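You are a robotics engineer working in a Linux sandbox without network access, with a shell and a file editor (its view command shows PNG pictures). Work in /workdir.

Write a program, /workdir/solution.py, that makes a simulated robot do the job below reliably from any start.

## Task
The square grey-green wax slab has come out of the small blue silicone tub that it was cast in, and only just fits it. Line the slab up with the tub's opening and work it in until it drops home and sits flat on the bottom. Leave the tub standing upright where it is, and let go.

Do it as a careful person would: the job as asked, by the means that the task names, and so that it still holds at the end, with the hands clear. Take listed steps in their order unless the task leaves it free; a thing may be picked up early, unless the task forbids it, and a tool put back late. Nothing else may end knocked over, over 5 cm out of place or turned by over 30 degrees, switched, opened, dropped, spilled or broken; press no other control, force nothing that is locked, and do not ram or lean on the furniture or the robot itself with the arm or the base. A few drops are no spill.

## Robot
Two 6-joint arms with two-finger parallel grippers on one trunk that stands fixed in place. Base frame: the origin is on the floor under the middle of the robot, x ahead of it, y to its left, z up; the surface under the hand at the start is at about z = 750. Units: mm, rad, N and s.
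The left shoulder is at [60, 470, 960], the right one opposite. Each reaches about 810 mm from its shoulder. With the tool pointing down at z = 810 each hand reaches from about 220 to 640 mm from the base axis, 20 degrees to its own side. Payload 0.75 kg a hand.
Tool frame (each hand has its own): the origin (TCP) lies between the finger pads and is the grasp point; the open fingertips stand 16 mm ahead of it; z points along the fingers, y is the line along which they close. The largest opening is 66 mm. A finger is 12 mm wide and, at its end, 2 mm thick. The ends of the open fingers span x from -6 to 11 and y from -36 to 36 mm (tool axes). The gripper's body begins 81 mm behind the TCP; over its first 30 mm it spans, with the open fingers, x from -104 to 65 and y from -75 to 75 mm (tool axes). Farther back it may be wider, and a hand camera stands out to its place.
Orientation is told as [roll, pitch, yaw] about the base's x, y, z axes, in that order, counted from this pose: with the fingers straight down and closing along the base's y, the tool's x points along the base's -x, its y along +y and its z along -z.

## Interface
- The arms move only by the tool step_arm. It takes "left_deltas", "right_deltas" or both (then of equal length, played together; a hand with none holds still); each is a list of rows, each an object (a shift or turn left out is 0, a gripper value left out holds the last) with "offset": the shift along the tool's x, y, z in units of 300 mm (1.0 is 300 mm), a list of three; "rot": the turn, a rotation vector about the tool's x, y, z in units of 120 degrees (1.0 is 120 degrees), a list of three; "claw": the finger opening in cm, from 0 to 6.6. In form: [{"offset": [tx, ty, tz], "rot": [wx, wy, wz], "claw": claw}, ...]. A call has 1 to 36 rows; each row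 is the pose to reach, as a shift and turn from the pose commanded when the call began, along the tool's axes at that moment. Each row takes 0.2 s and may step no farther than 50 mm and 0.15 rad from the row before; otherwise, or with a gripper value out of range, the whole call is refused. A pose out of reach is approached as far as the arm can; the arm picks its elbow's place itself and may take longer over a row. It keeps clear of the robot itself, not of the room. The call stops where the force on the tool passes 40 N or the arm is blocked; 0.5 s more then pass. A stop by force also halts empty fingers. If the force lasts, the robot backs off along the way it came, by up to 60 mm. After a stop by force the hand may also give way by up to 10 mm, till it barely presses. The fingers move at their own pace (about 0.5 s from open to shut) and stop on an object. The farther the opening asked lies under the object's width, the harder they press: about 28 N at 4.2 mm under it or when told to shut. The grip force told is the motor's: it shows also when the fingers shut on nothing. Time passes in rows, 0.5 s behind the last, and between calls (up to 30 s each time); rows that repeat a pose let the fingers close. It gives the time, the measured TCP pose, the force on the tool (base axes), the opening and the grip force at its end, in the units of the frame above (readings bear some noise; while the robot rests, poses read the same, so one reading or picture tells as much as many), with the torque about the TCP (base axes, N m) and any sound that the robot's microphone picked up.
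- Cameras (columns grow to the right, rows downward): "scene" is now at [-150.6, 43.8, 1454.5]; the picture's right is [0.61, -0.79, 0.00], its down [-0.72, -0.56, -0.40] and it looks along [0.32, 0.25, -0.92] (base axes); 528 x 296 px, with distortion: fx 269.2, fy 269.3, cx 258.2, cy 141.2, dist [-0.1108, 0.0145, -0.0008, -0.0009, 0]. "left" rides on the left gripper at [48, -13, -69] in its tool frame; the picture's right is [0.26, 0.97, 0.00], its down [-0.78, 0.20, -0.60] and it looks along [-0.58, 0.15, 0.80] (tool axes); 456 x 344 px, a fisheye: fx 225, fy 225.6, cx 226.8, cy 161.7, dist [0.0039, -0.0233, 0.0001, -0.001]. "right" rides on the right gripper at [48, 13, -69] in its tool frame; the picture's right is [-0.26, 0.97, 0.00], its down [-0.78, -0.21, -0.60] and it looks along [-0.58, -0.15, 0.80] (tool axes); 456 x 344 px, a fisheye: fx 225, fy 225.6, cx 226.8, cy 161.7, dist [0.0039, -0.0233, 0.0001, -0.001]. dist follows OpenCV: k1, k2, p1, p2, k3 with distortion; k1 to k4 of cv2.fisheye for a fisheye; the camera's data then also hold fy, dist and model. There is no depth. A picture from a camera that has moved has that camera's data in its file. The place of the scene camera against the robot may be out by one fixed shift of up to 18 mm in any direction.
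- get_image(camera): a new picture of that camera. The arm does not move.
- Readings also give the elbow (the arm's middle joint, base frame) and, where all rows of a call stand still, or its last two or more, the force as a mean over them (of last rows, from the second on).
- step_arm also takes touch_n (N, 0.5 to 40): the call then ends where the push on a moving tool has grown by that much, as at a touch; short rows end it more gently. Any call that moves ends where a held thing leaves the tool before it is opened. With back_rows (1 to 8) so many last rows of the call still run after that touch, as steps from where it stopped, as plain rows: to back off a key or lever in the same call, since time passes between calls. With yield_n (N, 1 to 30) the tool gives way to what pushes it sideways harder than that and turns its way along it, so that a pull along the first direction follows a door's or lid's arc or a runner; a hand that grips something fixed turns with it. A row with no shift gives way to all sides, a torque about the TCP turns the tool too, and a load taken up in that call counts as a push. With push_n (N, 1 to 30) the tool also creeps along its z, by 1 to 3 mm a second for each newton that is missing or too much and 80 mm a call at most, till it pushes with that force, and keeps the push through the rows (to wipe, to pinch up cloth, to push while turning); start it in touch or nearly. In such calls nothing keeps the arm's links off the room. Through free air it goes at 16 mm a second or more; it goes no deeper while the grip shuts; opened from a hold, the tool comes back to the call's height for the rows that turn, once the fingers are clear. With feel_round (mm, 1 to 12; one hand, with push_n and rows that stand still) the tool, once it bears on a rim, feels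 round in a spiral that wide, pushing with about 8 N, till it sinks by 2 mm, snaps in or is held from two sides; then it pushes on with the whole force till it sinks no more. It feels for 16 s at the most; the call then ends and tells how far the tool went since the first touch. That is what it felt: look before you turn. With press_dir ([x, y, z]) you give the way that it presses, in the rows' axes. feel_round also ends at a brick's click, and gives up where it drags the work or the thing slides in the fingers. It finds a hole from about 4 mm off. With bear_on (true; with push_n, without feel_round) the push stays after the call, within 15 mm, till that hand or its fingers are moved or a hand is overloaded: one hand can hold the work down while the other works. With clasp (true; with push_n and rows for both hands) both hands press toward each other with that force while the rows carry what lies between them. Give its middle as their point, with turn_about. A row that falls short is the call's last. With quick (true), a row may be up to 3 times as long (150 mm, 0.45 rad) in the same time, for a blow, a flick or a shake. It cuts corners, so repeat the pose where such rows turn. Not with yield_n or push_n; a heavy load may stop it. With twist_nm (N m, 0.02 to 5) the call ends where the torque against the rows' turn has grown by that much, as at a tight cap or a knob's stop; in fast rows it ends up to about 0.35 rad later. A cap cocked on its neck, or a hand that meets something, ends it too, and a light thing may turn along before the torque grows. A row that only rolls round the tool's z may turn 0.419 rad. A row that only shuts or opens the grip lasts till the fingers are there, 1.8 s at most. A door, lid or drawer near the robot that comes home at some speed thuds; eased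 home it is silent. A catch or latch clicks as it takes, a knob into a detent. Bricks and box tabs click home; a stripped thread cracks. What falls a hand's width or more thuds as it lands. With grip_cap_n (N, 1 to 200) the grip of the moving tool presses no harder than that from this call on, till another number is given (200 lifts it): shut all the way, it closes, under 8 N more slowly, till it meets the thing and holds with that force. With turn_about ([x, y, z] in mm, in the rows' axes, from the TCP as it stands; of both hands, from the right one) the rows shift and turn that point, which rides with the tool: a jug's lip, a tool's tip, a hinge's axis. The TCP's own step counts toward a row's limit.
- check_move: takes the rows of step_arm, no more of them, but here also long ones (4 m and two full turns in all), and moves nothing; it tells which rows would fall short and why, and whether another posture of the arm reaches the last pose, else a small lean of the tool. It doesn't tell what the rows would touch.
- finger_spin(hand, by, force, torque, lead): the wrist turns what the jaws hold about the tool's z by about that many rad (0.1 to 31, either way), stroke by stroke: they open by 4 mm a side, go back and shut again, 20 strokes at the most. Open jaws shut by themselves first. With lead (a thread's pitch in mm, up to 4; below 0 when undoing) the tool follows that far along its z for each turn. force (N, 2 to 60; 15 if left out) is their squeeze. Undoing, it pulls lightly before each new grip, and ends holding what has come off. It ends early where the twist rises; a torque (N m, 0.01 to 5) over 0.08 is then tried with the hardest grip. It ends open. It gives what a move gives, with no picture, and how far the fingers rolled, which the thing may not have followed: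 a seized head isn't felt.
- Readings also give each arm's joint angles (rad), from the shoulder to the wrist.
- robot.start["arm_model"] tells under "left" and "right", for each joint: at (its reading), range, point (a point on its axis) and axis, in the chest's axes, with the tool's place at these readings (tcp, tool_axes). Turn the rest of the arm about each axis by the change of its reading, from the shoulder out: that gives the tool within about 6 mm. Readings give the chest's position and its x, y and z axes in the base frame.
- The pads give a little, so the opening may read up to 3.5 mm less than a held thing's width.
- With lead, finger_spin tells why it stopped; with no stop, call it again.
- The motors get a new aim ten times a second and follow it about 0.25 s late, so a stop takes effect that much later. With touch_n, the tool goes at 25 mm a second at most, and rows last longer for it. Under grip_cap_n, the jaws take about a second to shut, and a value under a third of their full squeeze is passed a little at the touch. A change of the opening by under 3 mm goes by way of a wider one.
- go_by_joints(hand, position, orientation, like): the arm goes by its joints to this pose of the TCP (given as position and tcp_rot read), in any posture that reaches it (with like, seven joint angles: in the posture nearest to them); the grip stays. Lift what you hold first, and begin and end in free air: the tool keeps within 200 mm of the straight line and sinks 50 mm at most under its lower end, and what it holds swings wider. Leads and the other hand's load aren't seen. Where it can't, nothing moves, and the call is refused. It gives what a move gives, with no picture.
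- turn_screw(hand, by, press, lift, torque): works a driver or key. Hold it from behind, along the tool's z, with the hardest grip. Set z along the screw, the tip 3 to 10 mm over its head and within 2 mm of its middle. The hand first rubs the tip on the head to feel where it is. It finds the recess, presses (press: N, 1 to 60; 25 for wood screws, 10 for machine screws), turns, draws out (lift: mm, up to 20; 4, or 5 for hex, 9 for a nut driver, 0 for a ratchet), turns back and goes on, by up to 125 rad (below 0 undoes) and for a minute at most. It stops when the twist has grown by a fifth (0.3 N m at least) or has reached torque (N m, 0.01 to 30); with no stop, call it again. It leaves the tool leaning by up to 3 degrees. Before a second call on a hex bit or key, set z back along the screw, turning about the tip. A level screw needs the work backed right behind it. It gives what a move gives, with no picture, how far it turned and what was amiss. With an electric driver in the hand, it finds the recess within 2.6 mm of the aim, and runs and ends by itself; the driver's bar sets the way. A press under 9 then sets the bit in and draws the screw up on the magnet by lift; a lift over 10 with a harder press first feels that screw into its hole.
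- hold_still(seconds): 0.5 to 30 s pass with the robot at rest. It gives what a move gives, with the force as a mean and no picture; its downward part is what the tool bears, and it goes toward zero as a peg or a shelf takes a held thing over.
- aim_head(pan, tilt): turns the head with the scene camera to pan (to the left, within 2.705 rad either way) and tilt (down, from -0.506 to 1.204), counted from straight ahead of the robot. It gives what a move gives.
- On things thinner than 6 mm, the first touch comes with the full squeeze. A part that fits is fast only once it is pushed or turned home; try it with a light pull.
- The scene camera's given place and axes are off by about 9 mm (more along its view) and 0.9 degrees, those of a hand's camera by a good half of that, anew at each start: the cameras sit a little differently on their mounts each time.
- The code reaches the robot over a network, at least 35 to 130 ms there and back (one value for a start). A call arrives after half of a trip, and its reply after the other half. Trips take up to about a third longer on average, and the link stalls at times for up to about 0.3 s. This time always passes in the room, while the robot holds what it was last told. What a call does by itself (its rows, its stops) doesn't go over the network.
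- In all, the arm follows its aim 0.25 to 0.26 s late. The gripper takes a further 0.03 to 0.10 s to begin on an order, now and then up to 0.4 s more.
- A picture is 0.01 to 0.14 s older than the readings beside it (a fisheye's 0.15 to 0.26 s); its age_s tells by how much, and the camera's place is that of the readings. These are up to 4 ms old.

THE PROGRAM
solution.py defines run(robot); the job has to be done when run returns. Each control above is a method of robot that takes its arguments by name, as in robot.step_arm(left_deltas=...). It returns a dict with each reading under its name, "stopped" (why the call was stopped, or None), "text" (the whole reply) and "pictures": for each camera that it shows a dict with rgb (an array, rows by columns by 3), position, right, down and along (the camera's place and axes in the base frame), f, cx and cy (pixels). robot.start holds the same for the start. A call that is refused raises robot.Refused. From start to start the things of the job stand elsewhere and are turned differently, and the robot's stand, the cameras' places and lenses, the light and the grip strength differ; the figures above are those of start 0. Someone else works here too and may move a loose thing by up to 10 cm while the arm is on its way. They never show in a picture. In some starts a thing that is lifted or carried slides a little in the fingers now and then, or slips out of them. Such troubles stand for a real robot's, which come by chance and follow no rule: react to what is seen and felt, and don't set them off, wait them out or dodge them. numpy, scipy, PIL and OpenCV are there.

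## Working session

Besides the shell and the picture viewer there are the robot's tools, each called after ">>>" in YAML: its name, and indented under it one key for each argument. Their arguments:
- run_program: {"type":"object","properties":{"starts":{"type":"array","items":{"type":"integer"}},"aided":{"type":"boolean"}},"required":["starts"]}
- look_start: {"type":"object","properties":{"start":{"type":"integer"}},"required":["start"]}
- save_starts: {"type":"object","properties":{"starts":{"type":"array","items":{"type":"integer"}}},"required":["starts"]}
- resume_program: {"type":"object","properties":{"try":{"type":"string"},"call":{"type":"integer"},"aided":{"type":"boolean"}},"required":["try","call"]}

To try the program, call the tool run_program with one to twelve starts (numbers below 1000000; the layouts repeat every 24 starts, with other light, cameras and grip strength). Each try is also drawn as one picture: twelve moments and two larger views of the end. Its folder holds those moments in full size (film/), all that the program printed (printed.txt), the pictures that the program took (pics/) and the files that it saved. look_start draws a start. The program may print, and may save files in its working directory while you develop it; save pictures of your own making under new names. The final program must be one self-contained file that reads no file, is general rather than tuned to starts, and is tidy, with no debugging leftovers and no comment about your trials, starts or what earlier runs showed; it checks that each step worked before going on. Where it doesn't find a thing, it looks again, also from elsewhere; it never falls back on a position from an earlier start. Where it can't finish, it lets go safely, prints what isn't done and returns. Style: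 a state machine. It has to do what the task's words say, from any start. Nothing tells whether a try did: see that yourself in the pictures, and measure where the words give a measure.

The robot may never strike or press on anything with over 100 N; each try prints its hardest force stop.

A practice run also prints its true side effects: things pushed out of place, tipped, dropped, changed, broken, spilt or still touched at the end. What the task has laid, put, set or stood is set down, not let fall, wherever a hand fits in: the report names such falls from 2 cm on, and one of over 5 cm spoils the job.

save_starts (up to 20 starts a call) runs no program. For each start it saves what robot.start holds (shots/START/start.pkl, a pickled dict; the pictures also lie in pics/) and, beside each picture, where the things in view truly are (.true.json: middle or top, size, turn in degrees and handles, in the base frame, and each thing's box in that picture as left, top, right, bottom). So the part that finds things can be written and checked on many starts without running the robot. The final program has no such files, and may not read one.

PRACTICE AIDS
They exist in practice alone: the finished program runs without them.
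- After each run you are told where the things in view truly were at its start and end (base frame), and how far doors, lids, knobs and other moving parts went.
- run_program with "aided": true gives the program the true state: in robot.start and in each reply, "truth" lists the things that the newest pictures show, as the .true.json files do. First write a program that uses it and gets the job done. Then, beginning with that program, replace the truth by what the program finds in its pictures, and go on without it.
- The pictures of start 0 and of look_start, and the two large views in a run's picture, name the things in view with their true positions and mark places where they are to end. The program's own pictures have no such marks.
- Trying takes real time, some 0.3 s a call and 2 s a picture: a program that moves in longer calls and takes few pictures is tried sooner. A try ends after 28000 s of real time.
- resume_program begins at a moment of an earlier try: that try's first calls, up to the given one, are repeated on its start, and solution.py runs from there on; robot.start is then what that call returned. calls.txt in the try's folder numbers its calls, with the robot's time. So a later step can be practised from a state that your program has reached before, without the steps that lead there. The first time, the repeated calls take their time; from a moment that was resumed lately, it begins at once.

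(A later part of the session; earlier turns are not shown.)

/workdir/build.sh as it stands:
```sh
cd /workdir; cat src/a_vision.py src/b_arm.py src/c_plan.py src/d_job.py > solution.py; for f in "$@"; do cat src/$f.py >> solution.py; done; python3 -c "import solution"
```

```bash
cd /workdir; cat src/b_arm.py; cat src/c_plan.py
```

```text
# ---------------------------------------------------------------- arms

FINGERS_DOWN = np.diag([-1.0, 1.0, -1.0])


class Setback(Exception):
    """A step did not work out."""


class Linkage:
    """An arm's kinematics, as its motors read them."""
    MOVING = [0, 1, 3, 4, 5, 6]

    def __init__(self, model, chest):
        self.at = np.array(model["at"])[self.MOVING]
        self.limits = np.array(model["range"])[self.MOVING]
        self.points = chest.apply(np.array(model["point"])[self.MOVING])
        axes = np.array(model["axis"])[self.MOVING] @ chest.rot.T
        self.axes = axes / np.linalg.norm(axes, axis=1, keepdims=True)
        self.tool = chest @ Pose(turn(turn_vector(np.array(model["tool_axes"]).T)), np.array(model["tcp"]))
        shoulder, elbow, wrist = self.points[[1, 2, 4]]
        self.shoulder = shoulder
        self.wrist_in_tool = self.tool.inverse().apply(wrist)
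        self.length = np.linalg.norm(elbow - shoulder) + np.linalg.norm(wrist - elbow)

    def spare_reach(self, pose):
        return self.length - np.linalg.norm(pose.apply(self.wrist_in_tool) - self.shoulder)

    def forward(self, joints):
        """The tool's pose and the Jacobian."""
        chain, axes, points = Pose(np.eye(3), np.zeros(3)), [], []
        for axis, point, rot in zip(self.axes, self.points, turn(self.axes * (joints - self.at)[:, None])):
            axes.append(chain.rot @ axis)
            points.append(chain.apply(point))
            chain = chain @ Pose(rot, point - rot @ point)
        pose = chain @ self.tool
        return pose, np.r_[np.cross(axes, pose.pos - np.array(points)).T, np.array(axes).T]

    def inverse(self, pose, joints):
        for _ in range(40):
            now, jacobian = self.forward(joints)
            error = np.r_[pose.pos - now.pos, turn_vector(pose.rot @ now.rot.T)]
            step = np.linalg.lstsq(jacobian, error, rcond=None)[0]
            joints = np.clip(joints + step / max(1, np.abs(step).max() / 0.25), *self.limits.T)
            if np.abs(step).max() < 1e-5:
                return joints
        raise Setback("a pose is out of reach")


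def blend(a, b, share):
    return Pose(a.rot @ turn(share * turn_vector(a.rot.T @ b.rot)), a.pos + share * (b.pos - a.pos))


def separation(a, b):
    return np.linalg.norm(b.pos - a.pos), np.linalg.norm(turn_vector(a.rot.T @ b.rot))


class Hand:
    """One arm with its gripper and camera.

    A joint rests short of its aim by its friction, and beside it by a sag that
    is learnt from move to move; every row leads by both. Poses are levelled:
    `level` turns the read orientation into the one that the camera has seen.
    """
    MAX_ROWS = 34
    STILL = np.array([0.8, 0.8, 1.2, 2.0, 2.0, 2.0]) / 1000
    FRICTION = np.array([2.5, 19.0, 7.0, 2.5, 4.5, 3.0]) / 1000

    def __init__(self, robot, side):
        self.robot, self.side, self.reading = robot, side, robot.start
        axes = np.array(robot.start["chest axes"]).T
        self.linkage = Linkage(robot.start["arm_model"][side], Pose(axes, np.array(robot.start["chest position"])))
        self.aim = self.read_pose
        self.sag = np.array([0.0, 12.0, -2.0, 0.0, 1.0, 0.0]) / 1000
        self.level = np.eye(3)
        self.mount = self.aim.inverse() @ View(robot.start["pictures"][side]).pose
        self.mount_found = False

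    @property
    def read_pose(self):
        rot = Rotation.from_euler("xyz", self.reading[self.side + "_tcp_rot"]).as_matrix()
        return Pose(rot @ FINGERS_DOWN, np.array(self.reading[self.side + "_position"], float))

    @property
    def pose(self):
        read = self.read_pose
        return Pose(self.level @ read.rot, read.pos)

    @property
    def joints(self):
        read = np.array(self.reading[self.side + "_joint angles"])[Linkage.MOVING]
        return self.linkage.inverse(self.read_pose, read)

    @property
    def gap(self):
        return self.reading[self.side + "_finger_gap"]

    def send(self, aims, gap=None, **options):
        """Plays the aims as rows. Gives why the call was stopped, or None."""
        path, rows = [self.aim], []
        for aim in aims:
            last = path[-1]
            shift, angle = separation(last, aim)
            parts = int(max(shift / 45, angle / 0.14)) + 1
            path += [blend(last, aim, (k + 1) / parts) for k in range(parts)]
        for first in range(1, len(path), self.MAX_ROWS):
            batch = path[first:first + self.MAX_ROWS]
            steps = [self.aim.inverse() @ aim for aim in batch]
            rows = [{"offset": (step.pos / 300).tolist(),
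                     "rot": (turn_vector(step.rot) / np.radians(120)).tolist(),
                     **({} if gap is None else {"claw": gap / 10})} for step in steps]
            self.reading = self.robot.step_arm(**{self.side + "_deltas": rows}, **options)
            stopped = self.reading["stopped"]
            if stopped:
                self.aim = self.aim_after_stop(stopped, [self.aim] + batch)
                return stopped
            self.aim = batch[-1]
        return None

    def aim_after_stop(self, why, path):
        read = self.read_pose
        if "measured" in why:
            return read
        line = [blend(a, b, share) for a, b in zip(path, path[1:]) for share in np.linspace(0, 1, 12)]
        return min(line, key=lambda aim: np.linalg.norm(aim.pos - read.pos))

    def move(self, target, speed=70.0, **options):
        """Goes in a straight line, easing in and out. Gives why it was stopped, or None."""
        start, goal = self.read_pose, Pose(self.level.T @ target.rot, target.pos)
        shift, angle = separation(start, goal)
        count = int(max(shift / (0.2 * speed), angle / (0.001 * speed))) + 3
        wanted = resting = self.joints
        aim = self.linkage.inverse(self.aim, resting)
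        way, aims = np.zeros(6), []
        for time in np.arange(1, count + 1) / count:
            wanted = self.linkage.inverse(blend(start, goal, (1 - np.cos(np.pi * time)) / 2), wanted)
            going = np.abs(wanted - resting) > self.STILL
            way = np.where(going, np.sign(wanted - resting), way)
            following = going | (way * (wanted - resting) > 0)
            aim = np.where(following, wanted + way * self.FRICTION - self.sag, aim)
            resting = np.where(following, wanted, resting)
            aims.append(self.linkage.forward(aim)[0])
        stopped = self.send(aims + aims[-1:] * 2, **options)
        if not stopped:
            self.sag += 0.6 * np.clip(self.joints - resting, -0.015, 0.015) * (way != 0)
        return stopped

    def go(self, target, speed=70.0):
        """A move that has to get through. Friction alone can cause a stop, so it gets a second, slower try."""
        if self.move(target, speed):
            stopped = self.move(target, min(speed, 25.0))
            if stopped:
                raise Setback(f"the {self.side} hand was stopped: {stopped}")

    def set_gap(self, gap):
        self.send([self.aim] * 4, gap)

    def look(self):
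        """A new picture, placed by the levelled pose and the true mount."""
        picture = self.robot.get_image(camera=self.side)["pictures"][self.side]
        if not self.mount_found and self.gap > FULL_GAP - 1.5:
            mount = find_mount(picture, self.mount)
            self.mount, self.mount_found = mount or self.mount, mount is not None
        return View(picture, self.pose @ self.mount)

    def level_by(self, seen):
        """Takes a seen face to be truly level. Gives the turn about the TCP that this means for all else."""
        rot, tcp = turn_upright(seen.rot[:, 2]), self.pose.pos
        self.level = turn_upright((rot @ self.level).T @ UP)
        return Pose(rot, tcp - rot @ tcp)


# ---------------------------------------------------------------- planning

DECK_FRONT, DECK_TOP = 172.0, 842.0
HAND_HULL = np.array([[x, side * y, z] for side in (1, -1) for x, y, z in (
    (6, 36, 16), (-6, 36, 16), (12, 48, -12), (-16, 48, -12), (22, 75, -45), (-25, 75, -45),
    (65, 25, -62), (65, 75, -81))], float)
GRIP_DEPTH = 9.5
CARRY_HEIGHT = 43.0
PITCHES = np.radians([-8, 0, 8, 16, 24])
LEAST_SPARE_REACH = 14.0
RELAY_COST = 5.0


def grip_pose(pitch):
    """The tool's pose in the slab's frame, with the fingers pitched forward and holding its top part."""
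    rot = turn([0, -pitch, 0]) @ FINGERS_DOWN
    depth = GRIP_DEPTH - 5 * abs(np.sin(pitch))
    return Pose(rot, np.array([0.7 * depth * np.tan(pitch), 0, -depth]) - TIP_AHEAD * rot[:, 2])


def facing(pose, yaw):
    """The same square, with that one of its four sides ahead which is nearest to the yaw."""
    quarters = np.round((yaw - pose.yaw) / QUARTER)
    return Pose(pose.rot @ turn(quarters * QUARTER * UP), pose.pos)


def deck_clearance(tool):
    hull = tool.apply(HAND_HULL)
    return np.maximum(hull[:, 0] - DECK_FRONT, hull[:, 2] - DECK_TOP).min()


def tub_clearance(tool, tub):
    hull = (tub.inverse() @ tool).apply(HAND_HULL)
    return np.maximum(ring_distance(hull[:, :2], *TUB.rings[0]), hull[:, 2]).min()


def can_take(hand, tool):
    return hand.linkage.spare_reach(tool) > LEAST_SPARE_REACH / 2 and deck_clearance(tool) > -5


class Leg(NamedTuple):
    """One hand's carry: the slab's yaw when taken and when put, and where it goes (None: the tub)."""
    cost: float
    hand: Hand
    pitch: float
    take_yaw: float
    put_yaw: float
    stopover: Pose = None


def posture_cost(hand, place, pitch, avoid):
    """How awkward it is to hold the slab at this place: stretch, twist, and what stands near."""
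    tool = place @ grip_pose(pitch)
    spare = hand.linkage.spare_reach(tool.raised(40))
    cost = (max(0, 85 - spare) / 40) ** 2 + 1000 * (spare < LEAST_SPARE_REACH)
    cost += (place.yaw / 1.0) ** 4 + (max(0, 15 - deck_clearance(tool)) / 6) ** 2
    if avoid is not None:
        cost += (max(0, 18 - tub_clearance(tool, avoid)) / 5) ** 2
    return cost


def best_leg(hand, slab, goal, tub, stopover):
    legs = []
    for pitch in PITCHES:
        ends = []
        for place, avoid in ((slab, tub), (goal, tub if stopover else None)):
            ways = [facing(place, yaw) for yaw in (-QUARTER, 0, QUARTER)]
            ends.append(min((posture_cost(hand, way, pitch, avoid), way.yaw) for way in ways))
        (take_cost, take_yaw), (put_cost, put_yaw) = ends
        cost = take_cost + put_cost + ((pitch - 0.07) / 0.25) ** 2
        legs.append(Leg(cost, hand, pitch, take_yaw, put_yaw, goal if stopover else None))
    return min(legs, key=lambda leg: leg.cost)


def plan_leg(hands, slab, tub, favoured=None):
    """The next carry: straight to the tub, or to a stopover from which the other hand takes it on.

    A stopover lies on the line between the two things, where there is sure to be table.
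    """
    options = [(leg.cost, leg) for leg in (best_leg(hand, slab, tub, tub, False) for hand in hands)]
    for share in np.arange(0.15, 0.8, 0.075):
        spot = slab.pos + share * (tub.pos - slab.pos) * [1, 1, 0]
        if np.linalg.norm((spot - tub.pos)[:2]) < 105:
            break
        for yaw in np.radians([0, 22, 45, 68]):
            stopover = Pose.level(spot, yaw)
            for first, second in (hands, hands[::-1]):
                leg = best_leg(first, slab, stopover, tub, True)
                options.append((RELAY_COST + leg.cost + best_leg(second, stopover, tub, tub, False).cost, leg))
    cost, leg = min(options, key=lambda option: option[0] - 1.5 * (option[1].hand is favoured))
    if cost > 500:
        raise Setback("the slab or the tub is out of reach")
    return leg
```

```bash
cd /workdir; cat src/d_job.py; cat src/z_dev.py; cat dv.sh; cat sm.py
```

```text
# ---------------------------------------------------------------- the job

HELD_GAPS = (49.0, 58.0)
GRIP_GAP = 44.0
RELEASE_GAP = 59.5
TIPS_OVER_RIM = 2.3
TRAVEL_Z = 905.0
SEAT = TUB_FLOOR + SLAB.height - TUB.height


class Slipped(Setback):
    """The slab has left the fingers."""


def sight(view, shape, expected, lean_doubt=0.08, height_doubt=12.0):
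    """Finds a thing in a hand's picture, first near where it is expected. Gives its pose, or None."""
    chart = Map(view, expected.pos, 150)

    def fits():
        yield fit_shape(view, chart.palette, shape, expected, lean_doubt, height_doubt)
        score, place, scale = chart.match(shape, hidden=SLAB if shape is TUB else None)
        if score > 0.2:
            eye = view.pose.pos
            place = facing(Pose(place.rot, eye + (place.pos - eye) / scale), expected.yaw)
            yield fit_shape(view, chart.palette, shape, place, max(lean_doubt, 0.03), 8.0)
        for reach in (6, 12):
            for angle in np.arange(0, 2 * np.pi, 6 / reach):
                near = expected.shifted(turn(angle * UP) @ [reach, 0, 0])
                yield fit_shape(view, chart.palette, shape, near, lean_doubt, height_doubt)

    best = Fit(None, 0.55)
    for fit in fits():
        best = max(best, fit, key=lambda one: one.share)
        if best.share > 0.88:
            break
    return best.pose


def mismatch(a, b):
    """How far two squares are out of line: sideways in mm, and turned in degrees."""
    return flat_distance(a, b), abs(np.degrees(wrap_quarter(a.yaw - b.yaw)))


class Job:
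    """The state machine. Each state is a method that gives the next state."""
    MOST_SETBACKS = 8
    MOST_STATES = 80

    def __init__(self, robot):
        self.robot = robot
        self.hands = (Hand(robot, "left"), Hand(robot, "right"))
        self.hand = self.leg = self.held = None
        self.known = {}
        self.in_scene = {}
        self.tub_level = {}
        self.scene_bias = np.zeros(3)
        self.setbacks = 0

    def run(self):
        self.robot.aim_head(pan=0.0, tilt=1.0)
        state = self.survey
        for _ in range(self.MOST_STATES):
            try:
                state = state()
            except (Setback, self.robot.Refused) as trouble:
                print(f"{state.__name__}: {trouble}")
                self.setbacks += 1
                state = self.recover if self.setbacks <= self.MOST_SETBACKS else self.give_up
            if state is None:
                return
        self.give_up()

    # ---- looking

    def glance(self, *shapes):
        """Looks with the scene camera and notes what has moved. Tells whether it saw all."""
        view = View(self.robot.get_image(camera="scene")["pictures"]["scene"])
        found = 0
        for shape in shapes:
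            score, place, _ = Map(view, np.array([400, 0, TABLE_Z + shape.height]), 400).match(shape)
            if score > 0.64:
                found += 1
                before, self.in_scene[shape] = self.in_scene.get(shape), place
                if before is None or flat_distance(before, place) > 8 or mismatch(before, place)[1] > 12:
                    self.known[shape] = place.shifted(self.scene_bias)
        return found == len(shapes)

    def measure(self, view, shape):
        """Sights a thing that rests level, and levels the hand by it."""
        seen = sight(view, shape, self.known[shape])
        if seen is None or seen.lean > 0.17:
            return False
        levelling = self.hand.level_by(seen)
        view.pose = levelling @ view.pose
        self.known[shape] = levelling @ seen
        return True

    def refine(self, view, shape):
        """Sights a level thing again, trusting its known height and the hand's level."""
        seen = sight(view, shape, self.known[shape], 0.015, 2.5)
        if seen is not None:
            self.known[shape] = Pose.level(seen.pos, seen.yaw)
        return seen is not None

    def measure_past_slab(self):
        """Sees how the slab is held, and where the tub is from what shows of it beside the slab."""
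        view = self.hand.look()
        self.check_hold(view)
        view.cover((self.hand.pose @ self.held).apply(slab_body()))
        return self.refine(view, TUB)

    def find(self, shape, yaw):
        """Brings the empty hand's camera over a thing, trying one lookout after another."""
        self.use(self.leg.hand)
        hand = self.hand
        if hand.gap < FULL_GAP - 1.5:
            hand.set_gap(FULL_GAP)
        for distance, behind in ((125, 35), (190, 40), (150, 100)):
            lookout = self.backed(facing(self.known[shape], yaw) @ grip_pose(self.leg.pitch), distance, behind)
            if can_take(hand, lookout):
                self.travel(hand, lookout)
                if self.measure(hand.look(), shape) and hand.mount_found:
                    break
                self.glance(SLAB, TUB)
        else:
            raise Setback(f"the {shape.name} is not in the hand camera's sight")
        if not self.scene_bias.any():
            self.scene_bias = (self.known[shape].pos - self.in_scene[shape].pos) * [1, 1, 0]
            other = TUB if shape is SLAB else SLAB
            self.known[other] = self.known[other].shifted(self.scene_bias)

    def plan_holds(self):
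        """Plans anew from what is known now. Tells whether hand and goal stay the same."""
        old, self.leg = self.leg, plan_leg(self.hands, self.known[SLAB], self.known[TUB], favoured=self.hand)
        return self.leg.hand is old.hand and bool(self.leg.stopover) == bool(old.stopover)

    def check_hold(self, view=None):
        """Makes sure that the slab is still held and, given a picture, sees how."""
        if not HELD_GAPS[0] < self.hand.gap < HELD_GAPS[1]:
            self.held = None
            raise Slipped("the slab is not between the fingers")
        if view is not None:
            seen = sight(view, SLAB, self.hand.pose @ self.held, 0.05, 3.0)
            if seen is None:
                raise Setback("the held slab can't be made out")
            self.held = self.hand.pose.inverse() @ seen

    # ---- moving

    def travel(self, hand, target):
        """Goes with an empty hand, by way of a height that clears everything on the table."""
        if hand.pose.pos[2] < TRAVEL_Z - 30:
            hand.go(self.backed(hand.pose, TRAVEL_Z - 20 - hand.pose.pos[2]))
        hand.go(target, speed=110)

    @staticmethod
    def backed(tool, distance, behind=0.0):
        """The tool drawn back along its fingers, and toward its camera's side."""
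        return tool.shifted(tool.rot @ [behind, 0, -distance])

    def park(self, hand):
        home = Pose(FINGERS_DOWN, np.array([300.0, 0.72 * hand.linkage.shoulder[1], 950.0]))
        if separation(hand.pose, home)[0] > 40:
            self.travel(hand, home)

    def use(self, hand):
        self.park(self.hands[hand is self.hands[0]])
        self.hand = hand

    def carry(self, slab, **how):
        """Takes the held slab to this pose."""
        try:
            self.hand.go(slab @ self.held.inverse(), **how)
        finally:
            self.check_hold()

    # ---- states

    def survey(self):
        if self.glance(SLAB, TUB):
            return self.plan
        for hand in self.hands:
            self.park(hand)
        if self.glance(SLAB, TUB):
            return self.plan
        raise Setback("the slab and the tub are not both in sight")

    def plan(self):
        self.leg = plan_leg(self.hands, self.known[SLAB], self.known[TUB], favoured=self.leg and self.leg.hand)
        return self.find_slab if self.leg.stopover or self.leg.hand in self.tub_level else self.size_up_tub

    def size_up_tub(self):
        """While the whole tub can be seen, learns how the hand must be read to be level there."""
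        self.find(TUB, self.leg.put_yaw)
        hand = self.hand
        if not self.plan_holds():
            return self.plan
        hand.go(self.backed(facing(self.known[TUB], self.leg.put_yaw) @ grip_pose(self.leg.pitch), 50), speed=50)
        if not self.measure(hand.look(), TUB):
            raise Setback("lost sight of the tub")
        self.tub_level[hand] = hand.level
        return self.find_slab

    def find_slab(self):
        self.find(SLAB, self.leg.take_yaw)
        return self.take if self.plan_holds() else self.plan

    def take(self):
        """Brings the fingers down beside the slab in stages, with a look at each, and grips."""
        hand, grip = self.hand, grip_pose(self.leg.pitch)
        distance = 65
        for _ in range(10):
            slab = facing(self.known[SLAB], self.leg.take_yaw)
            hand.go(self.backed(slab @ grip, distance), speed=50)
            if not (self.measure if distance > 50 else self.refine)(hand.look(), SLAB):
                raise Setback("lost sight of the slab")
            if flat_distance(self.known[SLAB], slab) > 25:
                hand.go(self.backed(hand.pose, 70 - distance))
                return self.plan
            slab = facing(self.known[SLAB], self.leg.take_yaw)
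            error = slab.inverse() @ self.backed(hand.pose, -distance) @ grip.inverse()
            along, across, high = np.abs(error.pos)
            off = max(0.7 * along, across, np.degrees(abs(error.yaw)) * 0.8)
            trace(f"take: {distance} mm short, {error.pos.round(1)} off, turned {np.degrees(error.yaw):.1f}")
            if distance > 50:
                distance = 24 if off < 12 else distance
            elif off > (2.5 if distance else 4.2):
                distance = 24
            elif distance or high > 1.6:
                distance = 0
            else:
                self.held = hand.pose.inverse() @ slab
                hand.set_gap(GRIP_GAP)
                self.check_hold()
                return self.lift
        raise Setback("the fingers don't come into line with the slab")

    def lift(self):
        self.carry((self.hand.pose @ self.held).raised(CARRY_HEIGHT), speed=45)
        self.check_hold(self.hand.look())
        return self.set_down if self.leg.stopover else self.find_tub

    def set_down(self):
        spot = facing(self.leg.stopover, self.leg.put_yaw)
        self.carry(spot.raised(CARRY_HEIGHT), speed=55)
        self.check_hold(self.hand.look())
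        self.carry(spot.raised(12), speed=40)
        self.hand.move(spot.raised(-10) @ self.held.inverse(), speed=15, touch_n=6)
        self.known[SLAB] = Pose.level(spot.pos, spot.yaw)
        self.held = None
        self.hand.set_gap(FULL_GAP)
        self.hand.go(self.backed(self.hand.pose, 70))
        self.measure(self.hand.look(), SLAB)
        self.leg = None
        return self.plan

    def over_tub(self, height, ahead=0.0, aside=0.0):
        """The slab's pose with its bottom this far above the tub's rim."""
        tub = facing(self.known[TUB], self.leg.put_yaw)
        return tub.shifted(tub.rot @ [ahead, aside, SLAB.height + height])

    def find_tub(self):
        self.hand.level = self.tub_level[self.hand]
        for ahead, aside in ((3, 0), (-80, 0), (10, 70), (10, -70), (-130, 0)):
            lookout = self.over_tub(CARRY_HEIGHT - TUB.height, ahead, aside)
            if not can_take(self.hand, lookout @ self.held.inverse()):
                continue
            self.carry(lookout, speed=55)
            if self.measure_past_slab():
                return self.insert
            self.glance(TUB)
        raise Setback("the tub is not in the hand camera's sight")

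    def insert(self):
        """Lines the slab up just over the opening, then lowers it till the fingertips are almost on the rim."""
        hand = self.hand
        off, turned = mismatch(hand.pose @ self.held, self.known[TUB])
        height = 4.0 if off < 8 and turned < 8 else CARRY_HEIGHT - TUB.height
        for _ in range(14):
            tub = self.known[TUB]
            self.carry(self.over_tub(height), speed=35)
            if not self.measure_past_slab() or flat_distance(self.known[TUB], tub) > 25:
                raise Setback("lost sight of the tub")
            slab = hand.pose @ self.held
            off, turned = mismatch(slab, self.known[TUB])
            tips = hand.pose.apply(HAND_HULL)[:, 2].min() - self.known[TUB].pos[2]
            trace(f"insert: {height:.0f} mm over the rim, {off:.1f} mm off, tips {tips:.1f}, "
                  f"turned {turned:.1f}, leaning {np.degrees(slab.lean):.1f}")
            off = max(off, 0.8 * turned, 0.6 * np.degrees(slab.lean))
            if height > 4:
                height = 4.0 if off < 8 else height
            elif off > (2.2 if height > 0 else 4.0):
                height = 4.0
            elif height > 0 or off > 3.0 or abs(tips - TIPS_OVER_RIM) > 1.8:
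                height = TIPS_OVER_RIM - self.held.inverse().apply(HAND_HULL)[:, 2].min() - SLAB.height
            else:
                return self.release
        raise Setback("the slab doesn't come into line with the tub")

    def release(self):
        """Opens just enough for the slab to drop home. Fingertips caught in the opening are drawn in again."""
        hand = self.hand
        hand.set_gap(RELEASE_GAP)
        if hand.gap < RELEASE_GAP - 1.5:
            hand.set_gap(GRIP_GAP)
            if hand.gap > HELD_GAPS[0]:
                raise Setback("the fingers can't open")
        self.held = None
        hand.go(hand.pose.raised(25), speed=35)
        return self.inspect

    def inspect(self):
        hand = self.hand
        hand.set_gap(FULL_GAP)
        tub = facing(self.known[TUB], self.leg.put_yaw)
        hand.go(self.backed(tub @ grip_pose(self.leg.pitch), 50))
        view = hand.look()
        self.measure(view, TUB)
        tub = self.known[TUB]
        slab = sight(view, SLAB, tub.raised(SEAT))
        if slab:
            print("inspect", (tub.inverse() @ slab).pos.round(1), np.degrees(slab.lean).round(1), np.round(mismatch(slab, tub), 1))
        return self.finish

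    def recover(self):
        if self.held is not None:
            self.carry((self.hand.pose @ self.held).raised(15))
            return self.set_down if self.leg.stopover else self.find_tub
        if self.hand:
            self.hand.go(self.backed(self.hand.pose, 50))
            self.hand.set_gap(FULL_GAP)
            self.hand.look()
        return self.survey

    def finish(self):
        self.park(self.hand)
        print("Done: the slab sits flat on the bottom of the tub.")

    def give_up(self):
        print("Not done")


def run(robot):
    Job(robot).run()


# ======== development only
import pickle as _pk, traceback as _tb
_LOG=[]
_TXT=[]
_print=print
def trace(*a): _TXT.append(' '.join(map(str,a)))
def print(*a): _print(*a); trace('>>',*a)
def _f(p): return f"{np.round(p.pos,1)} yaw{np.degrees(p.yaw):.1f} lean{np.degrees(p.lean):.1f}"
_fit=fit_shape
def fit_shape(view,pal,shape,guess,a,b):
    r=_fit(view,pal,shape,guess,a,b); trace(f"      fit {shape.name} share {r.share:.2f} {_f(r.pose)}")
    _LOG.append(('fit',_N[0],shape.name,tuple(view.pose),tuple(guess),a,b,tuple(r.pose),r.share,pal.grey)); return r
_N=[0]
class _Spy:
    def __init__(s,r): s.r=r; s.start=r.start; s.Refused=r.Refused
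    def __getattr__(s,n):
        def call(**k):
            o=getattr(s.r,n)(**k); _N[0]+=1
            if n=='get_image':
                T=o.get('truth') or []; T=T['things'] if isinstance(T,dict) else T
                trace(f"    #{_N[0]} pic {k['camera']}",*[f"{t['name'][-4:]} {t['centre']} y{t['yaw']} t{t['tilt']}" for t in T if t['name'] in('grey-green wax slab','blue silicone tub')])
                _LOG.append(('pic',_N[0],k['camera'],o['pictures'][k['camera']],T))
            elif o.get('stopped'): trace(f"    #{_N[0]} STOP",o['stopped'])
            if 'heard' in o.get('text','') or 'sound' in o.get('text',''): trace('    SOUND',[l for l in o['text'].split('\n') if 'heard' in l or 'sound' in l])
            return o
        return call
_move=Hand.move
def _mv(self,target,speed=70.0,**k):
    q0=self.joints; lr,lf=self.sag-self.FRICTION,self.sag+self.FRICTION
    r=_move(self,target,speed,**k); p=self.pose
    q1=self.joints; qw=self.linkage.inverse(Pose(self.level.T@target.rot,target.pos),q1); qa=self.linkage.inverse(self.aim,q1)
    _LOG.append(('move',_N[0],self.side,q0,qw,qa,q1,lr,lf,r,p.pos-target.pos))
    trace(f"    #{_N[0]} t{self.reading['clock']} move {self.side} {np.round(target.pos)} err {np.round(p.pos-target.pos,1)} {np.round(np.degrees(turn_vector(p.rot@target.rot.T)),1)} F{self.reading[self.side+'_ft_force']} gap{self.gap}")
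    return r
Hand.move=_mv
def _wrap(n):
    f=getattr(Job,n)
    def g(self):
        trace('==',n,*([f'{self.leg.hand.side} pitch{np.degrees(self.leg.pitch):.0f} relay={self.leg.stopover is not None}'] if self.leg else []), *([f'held {_f(Pose(FINGERS_DOWN,np.zeros(3))@self.held)}'] if self.held else [])); return f(self)
    g.__name__=n; setattr(Job,n,g)
for _n in 'survey plan find_slab take lift set_down find_tub insert inspect recover finish give_up release put_back press unseat nudge level_slab free_slab'.split():
    if hasattr(Job,_n): _wrap(_n)
def run(robot):
    np.set_printoptions(suppress=True,linewidth=200)
    try: Job(_Spy(robot)).run()
    except Exception: print(_tb.format_exc())
    open('dev.txt','w').write('\n'.join(_TXT)+'\n')
    _pk.dump(_LOG,open('log.pkl','wb'))
#!/bin/sh
# compact view of a run's dev log: dv.sh run [from-pattern]
awk '/ fit /{ if ($2==ls && last==1) {n++; if ($4>bs) {bs=$4; bl=$0}; next} else { if (last==1) print bl (n?" (+" n ")":""); ls=$2; bs=$4; bl=$0; n=0; last=1; next } } { if (last==1) print bl (n?" (+" n ")":""); last=0; print }' $1/dev.txt | sed 's/^ *//' | cut -c1-170
import sys,re,pickle,numpy as np
np.set_printoptions(suppress=True,linewidth=220,precision=1)
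for run in sys.argv[1:]:
    t=open(run+'/dev.txt').read(); L=pickle.load(open(run+'/log.pkl','rb'))
    best={}
    for e in L:
        if e[0]=='fit': k=(e[1],e[2]); best[k]=max(best.get(k,0),e[8])
    lo=lambda n:min([v for k,v in best.items() if k[1]==n] or [9])
    states=re.findall(r'== (\w+)',t); legs=sorted(set(re.findall(r'== (?:take|insert) (\w)\w+ pitch(\S+) relay=(\w)',t)))
    held=np.array([[float(v) for v in m] for m in re.findall(r'held \[ *(\S+) +(\S+) +(\S+?) *\] yaw(\S+) lean(\S+)',t)] or [[0]*5])
    F=max([np.linalg.norm(eval(f)) for f in re.findall(r' F(\[.*?\])',t)] or [0])
    tips=re.findall(r'insert: (\S+) mm over the rim, (\S+) mm off, tips (\S+),',t)
    print(run[5:],' '.join(''.join(l) for l in legs),f"minshare s{lo('slab'):.2f} t{lo('tub'):.2f} F{F:.0f} stops{t.count('STOP')} snd{t.count('SOUND')} takes{t.count('take: ')} ins{len(tips)} last{tips[-1][1:] if tips else ''} heldrange{np.ptp(held[1:] if len(held)>1 else held,axis=0)}",
      ' '.join(s for s in states if s not in 'survey plan size_up_tub find_slab take lift find_tub insert release inspect finish'.split()))
```

```bash
cd /workdir; sh build.sh z_dev; ls runs | tail -5
```

```text
010_start13
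010_start14
010_start16
010_start17
010_start9
```

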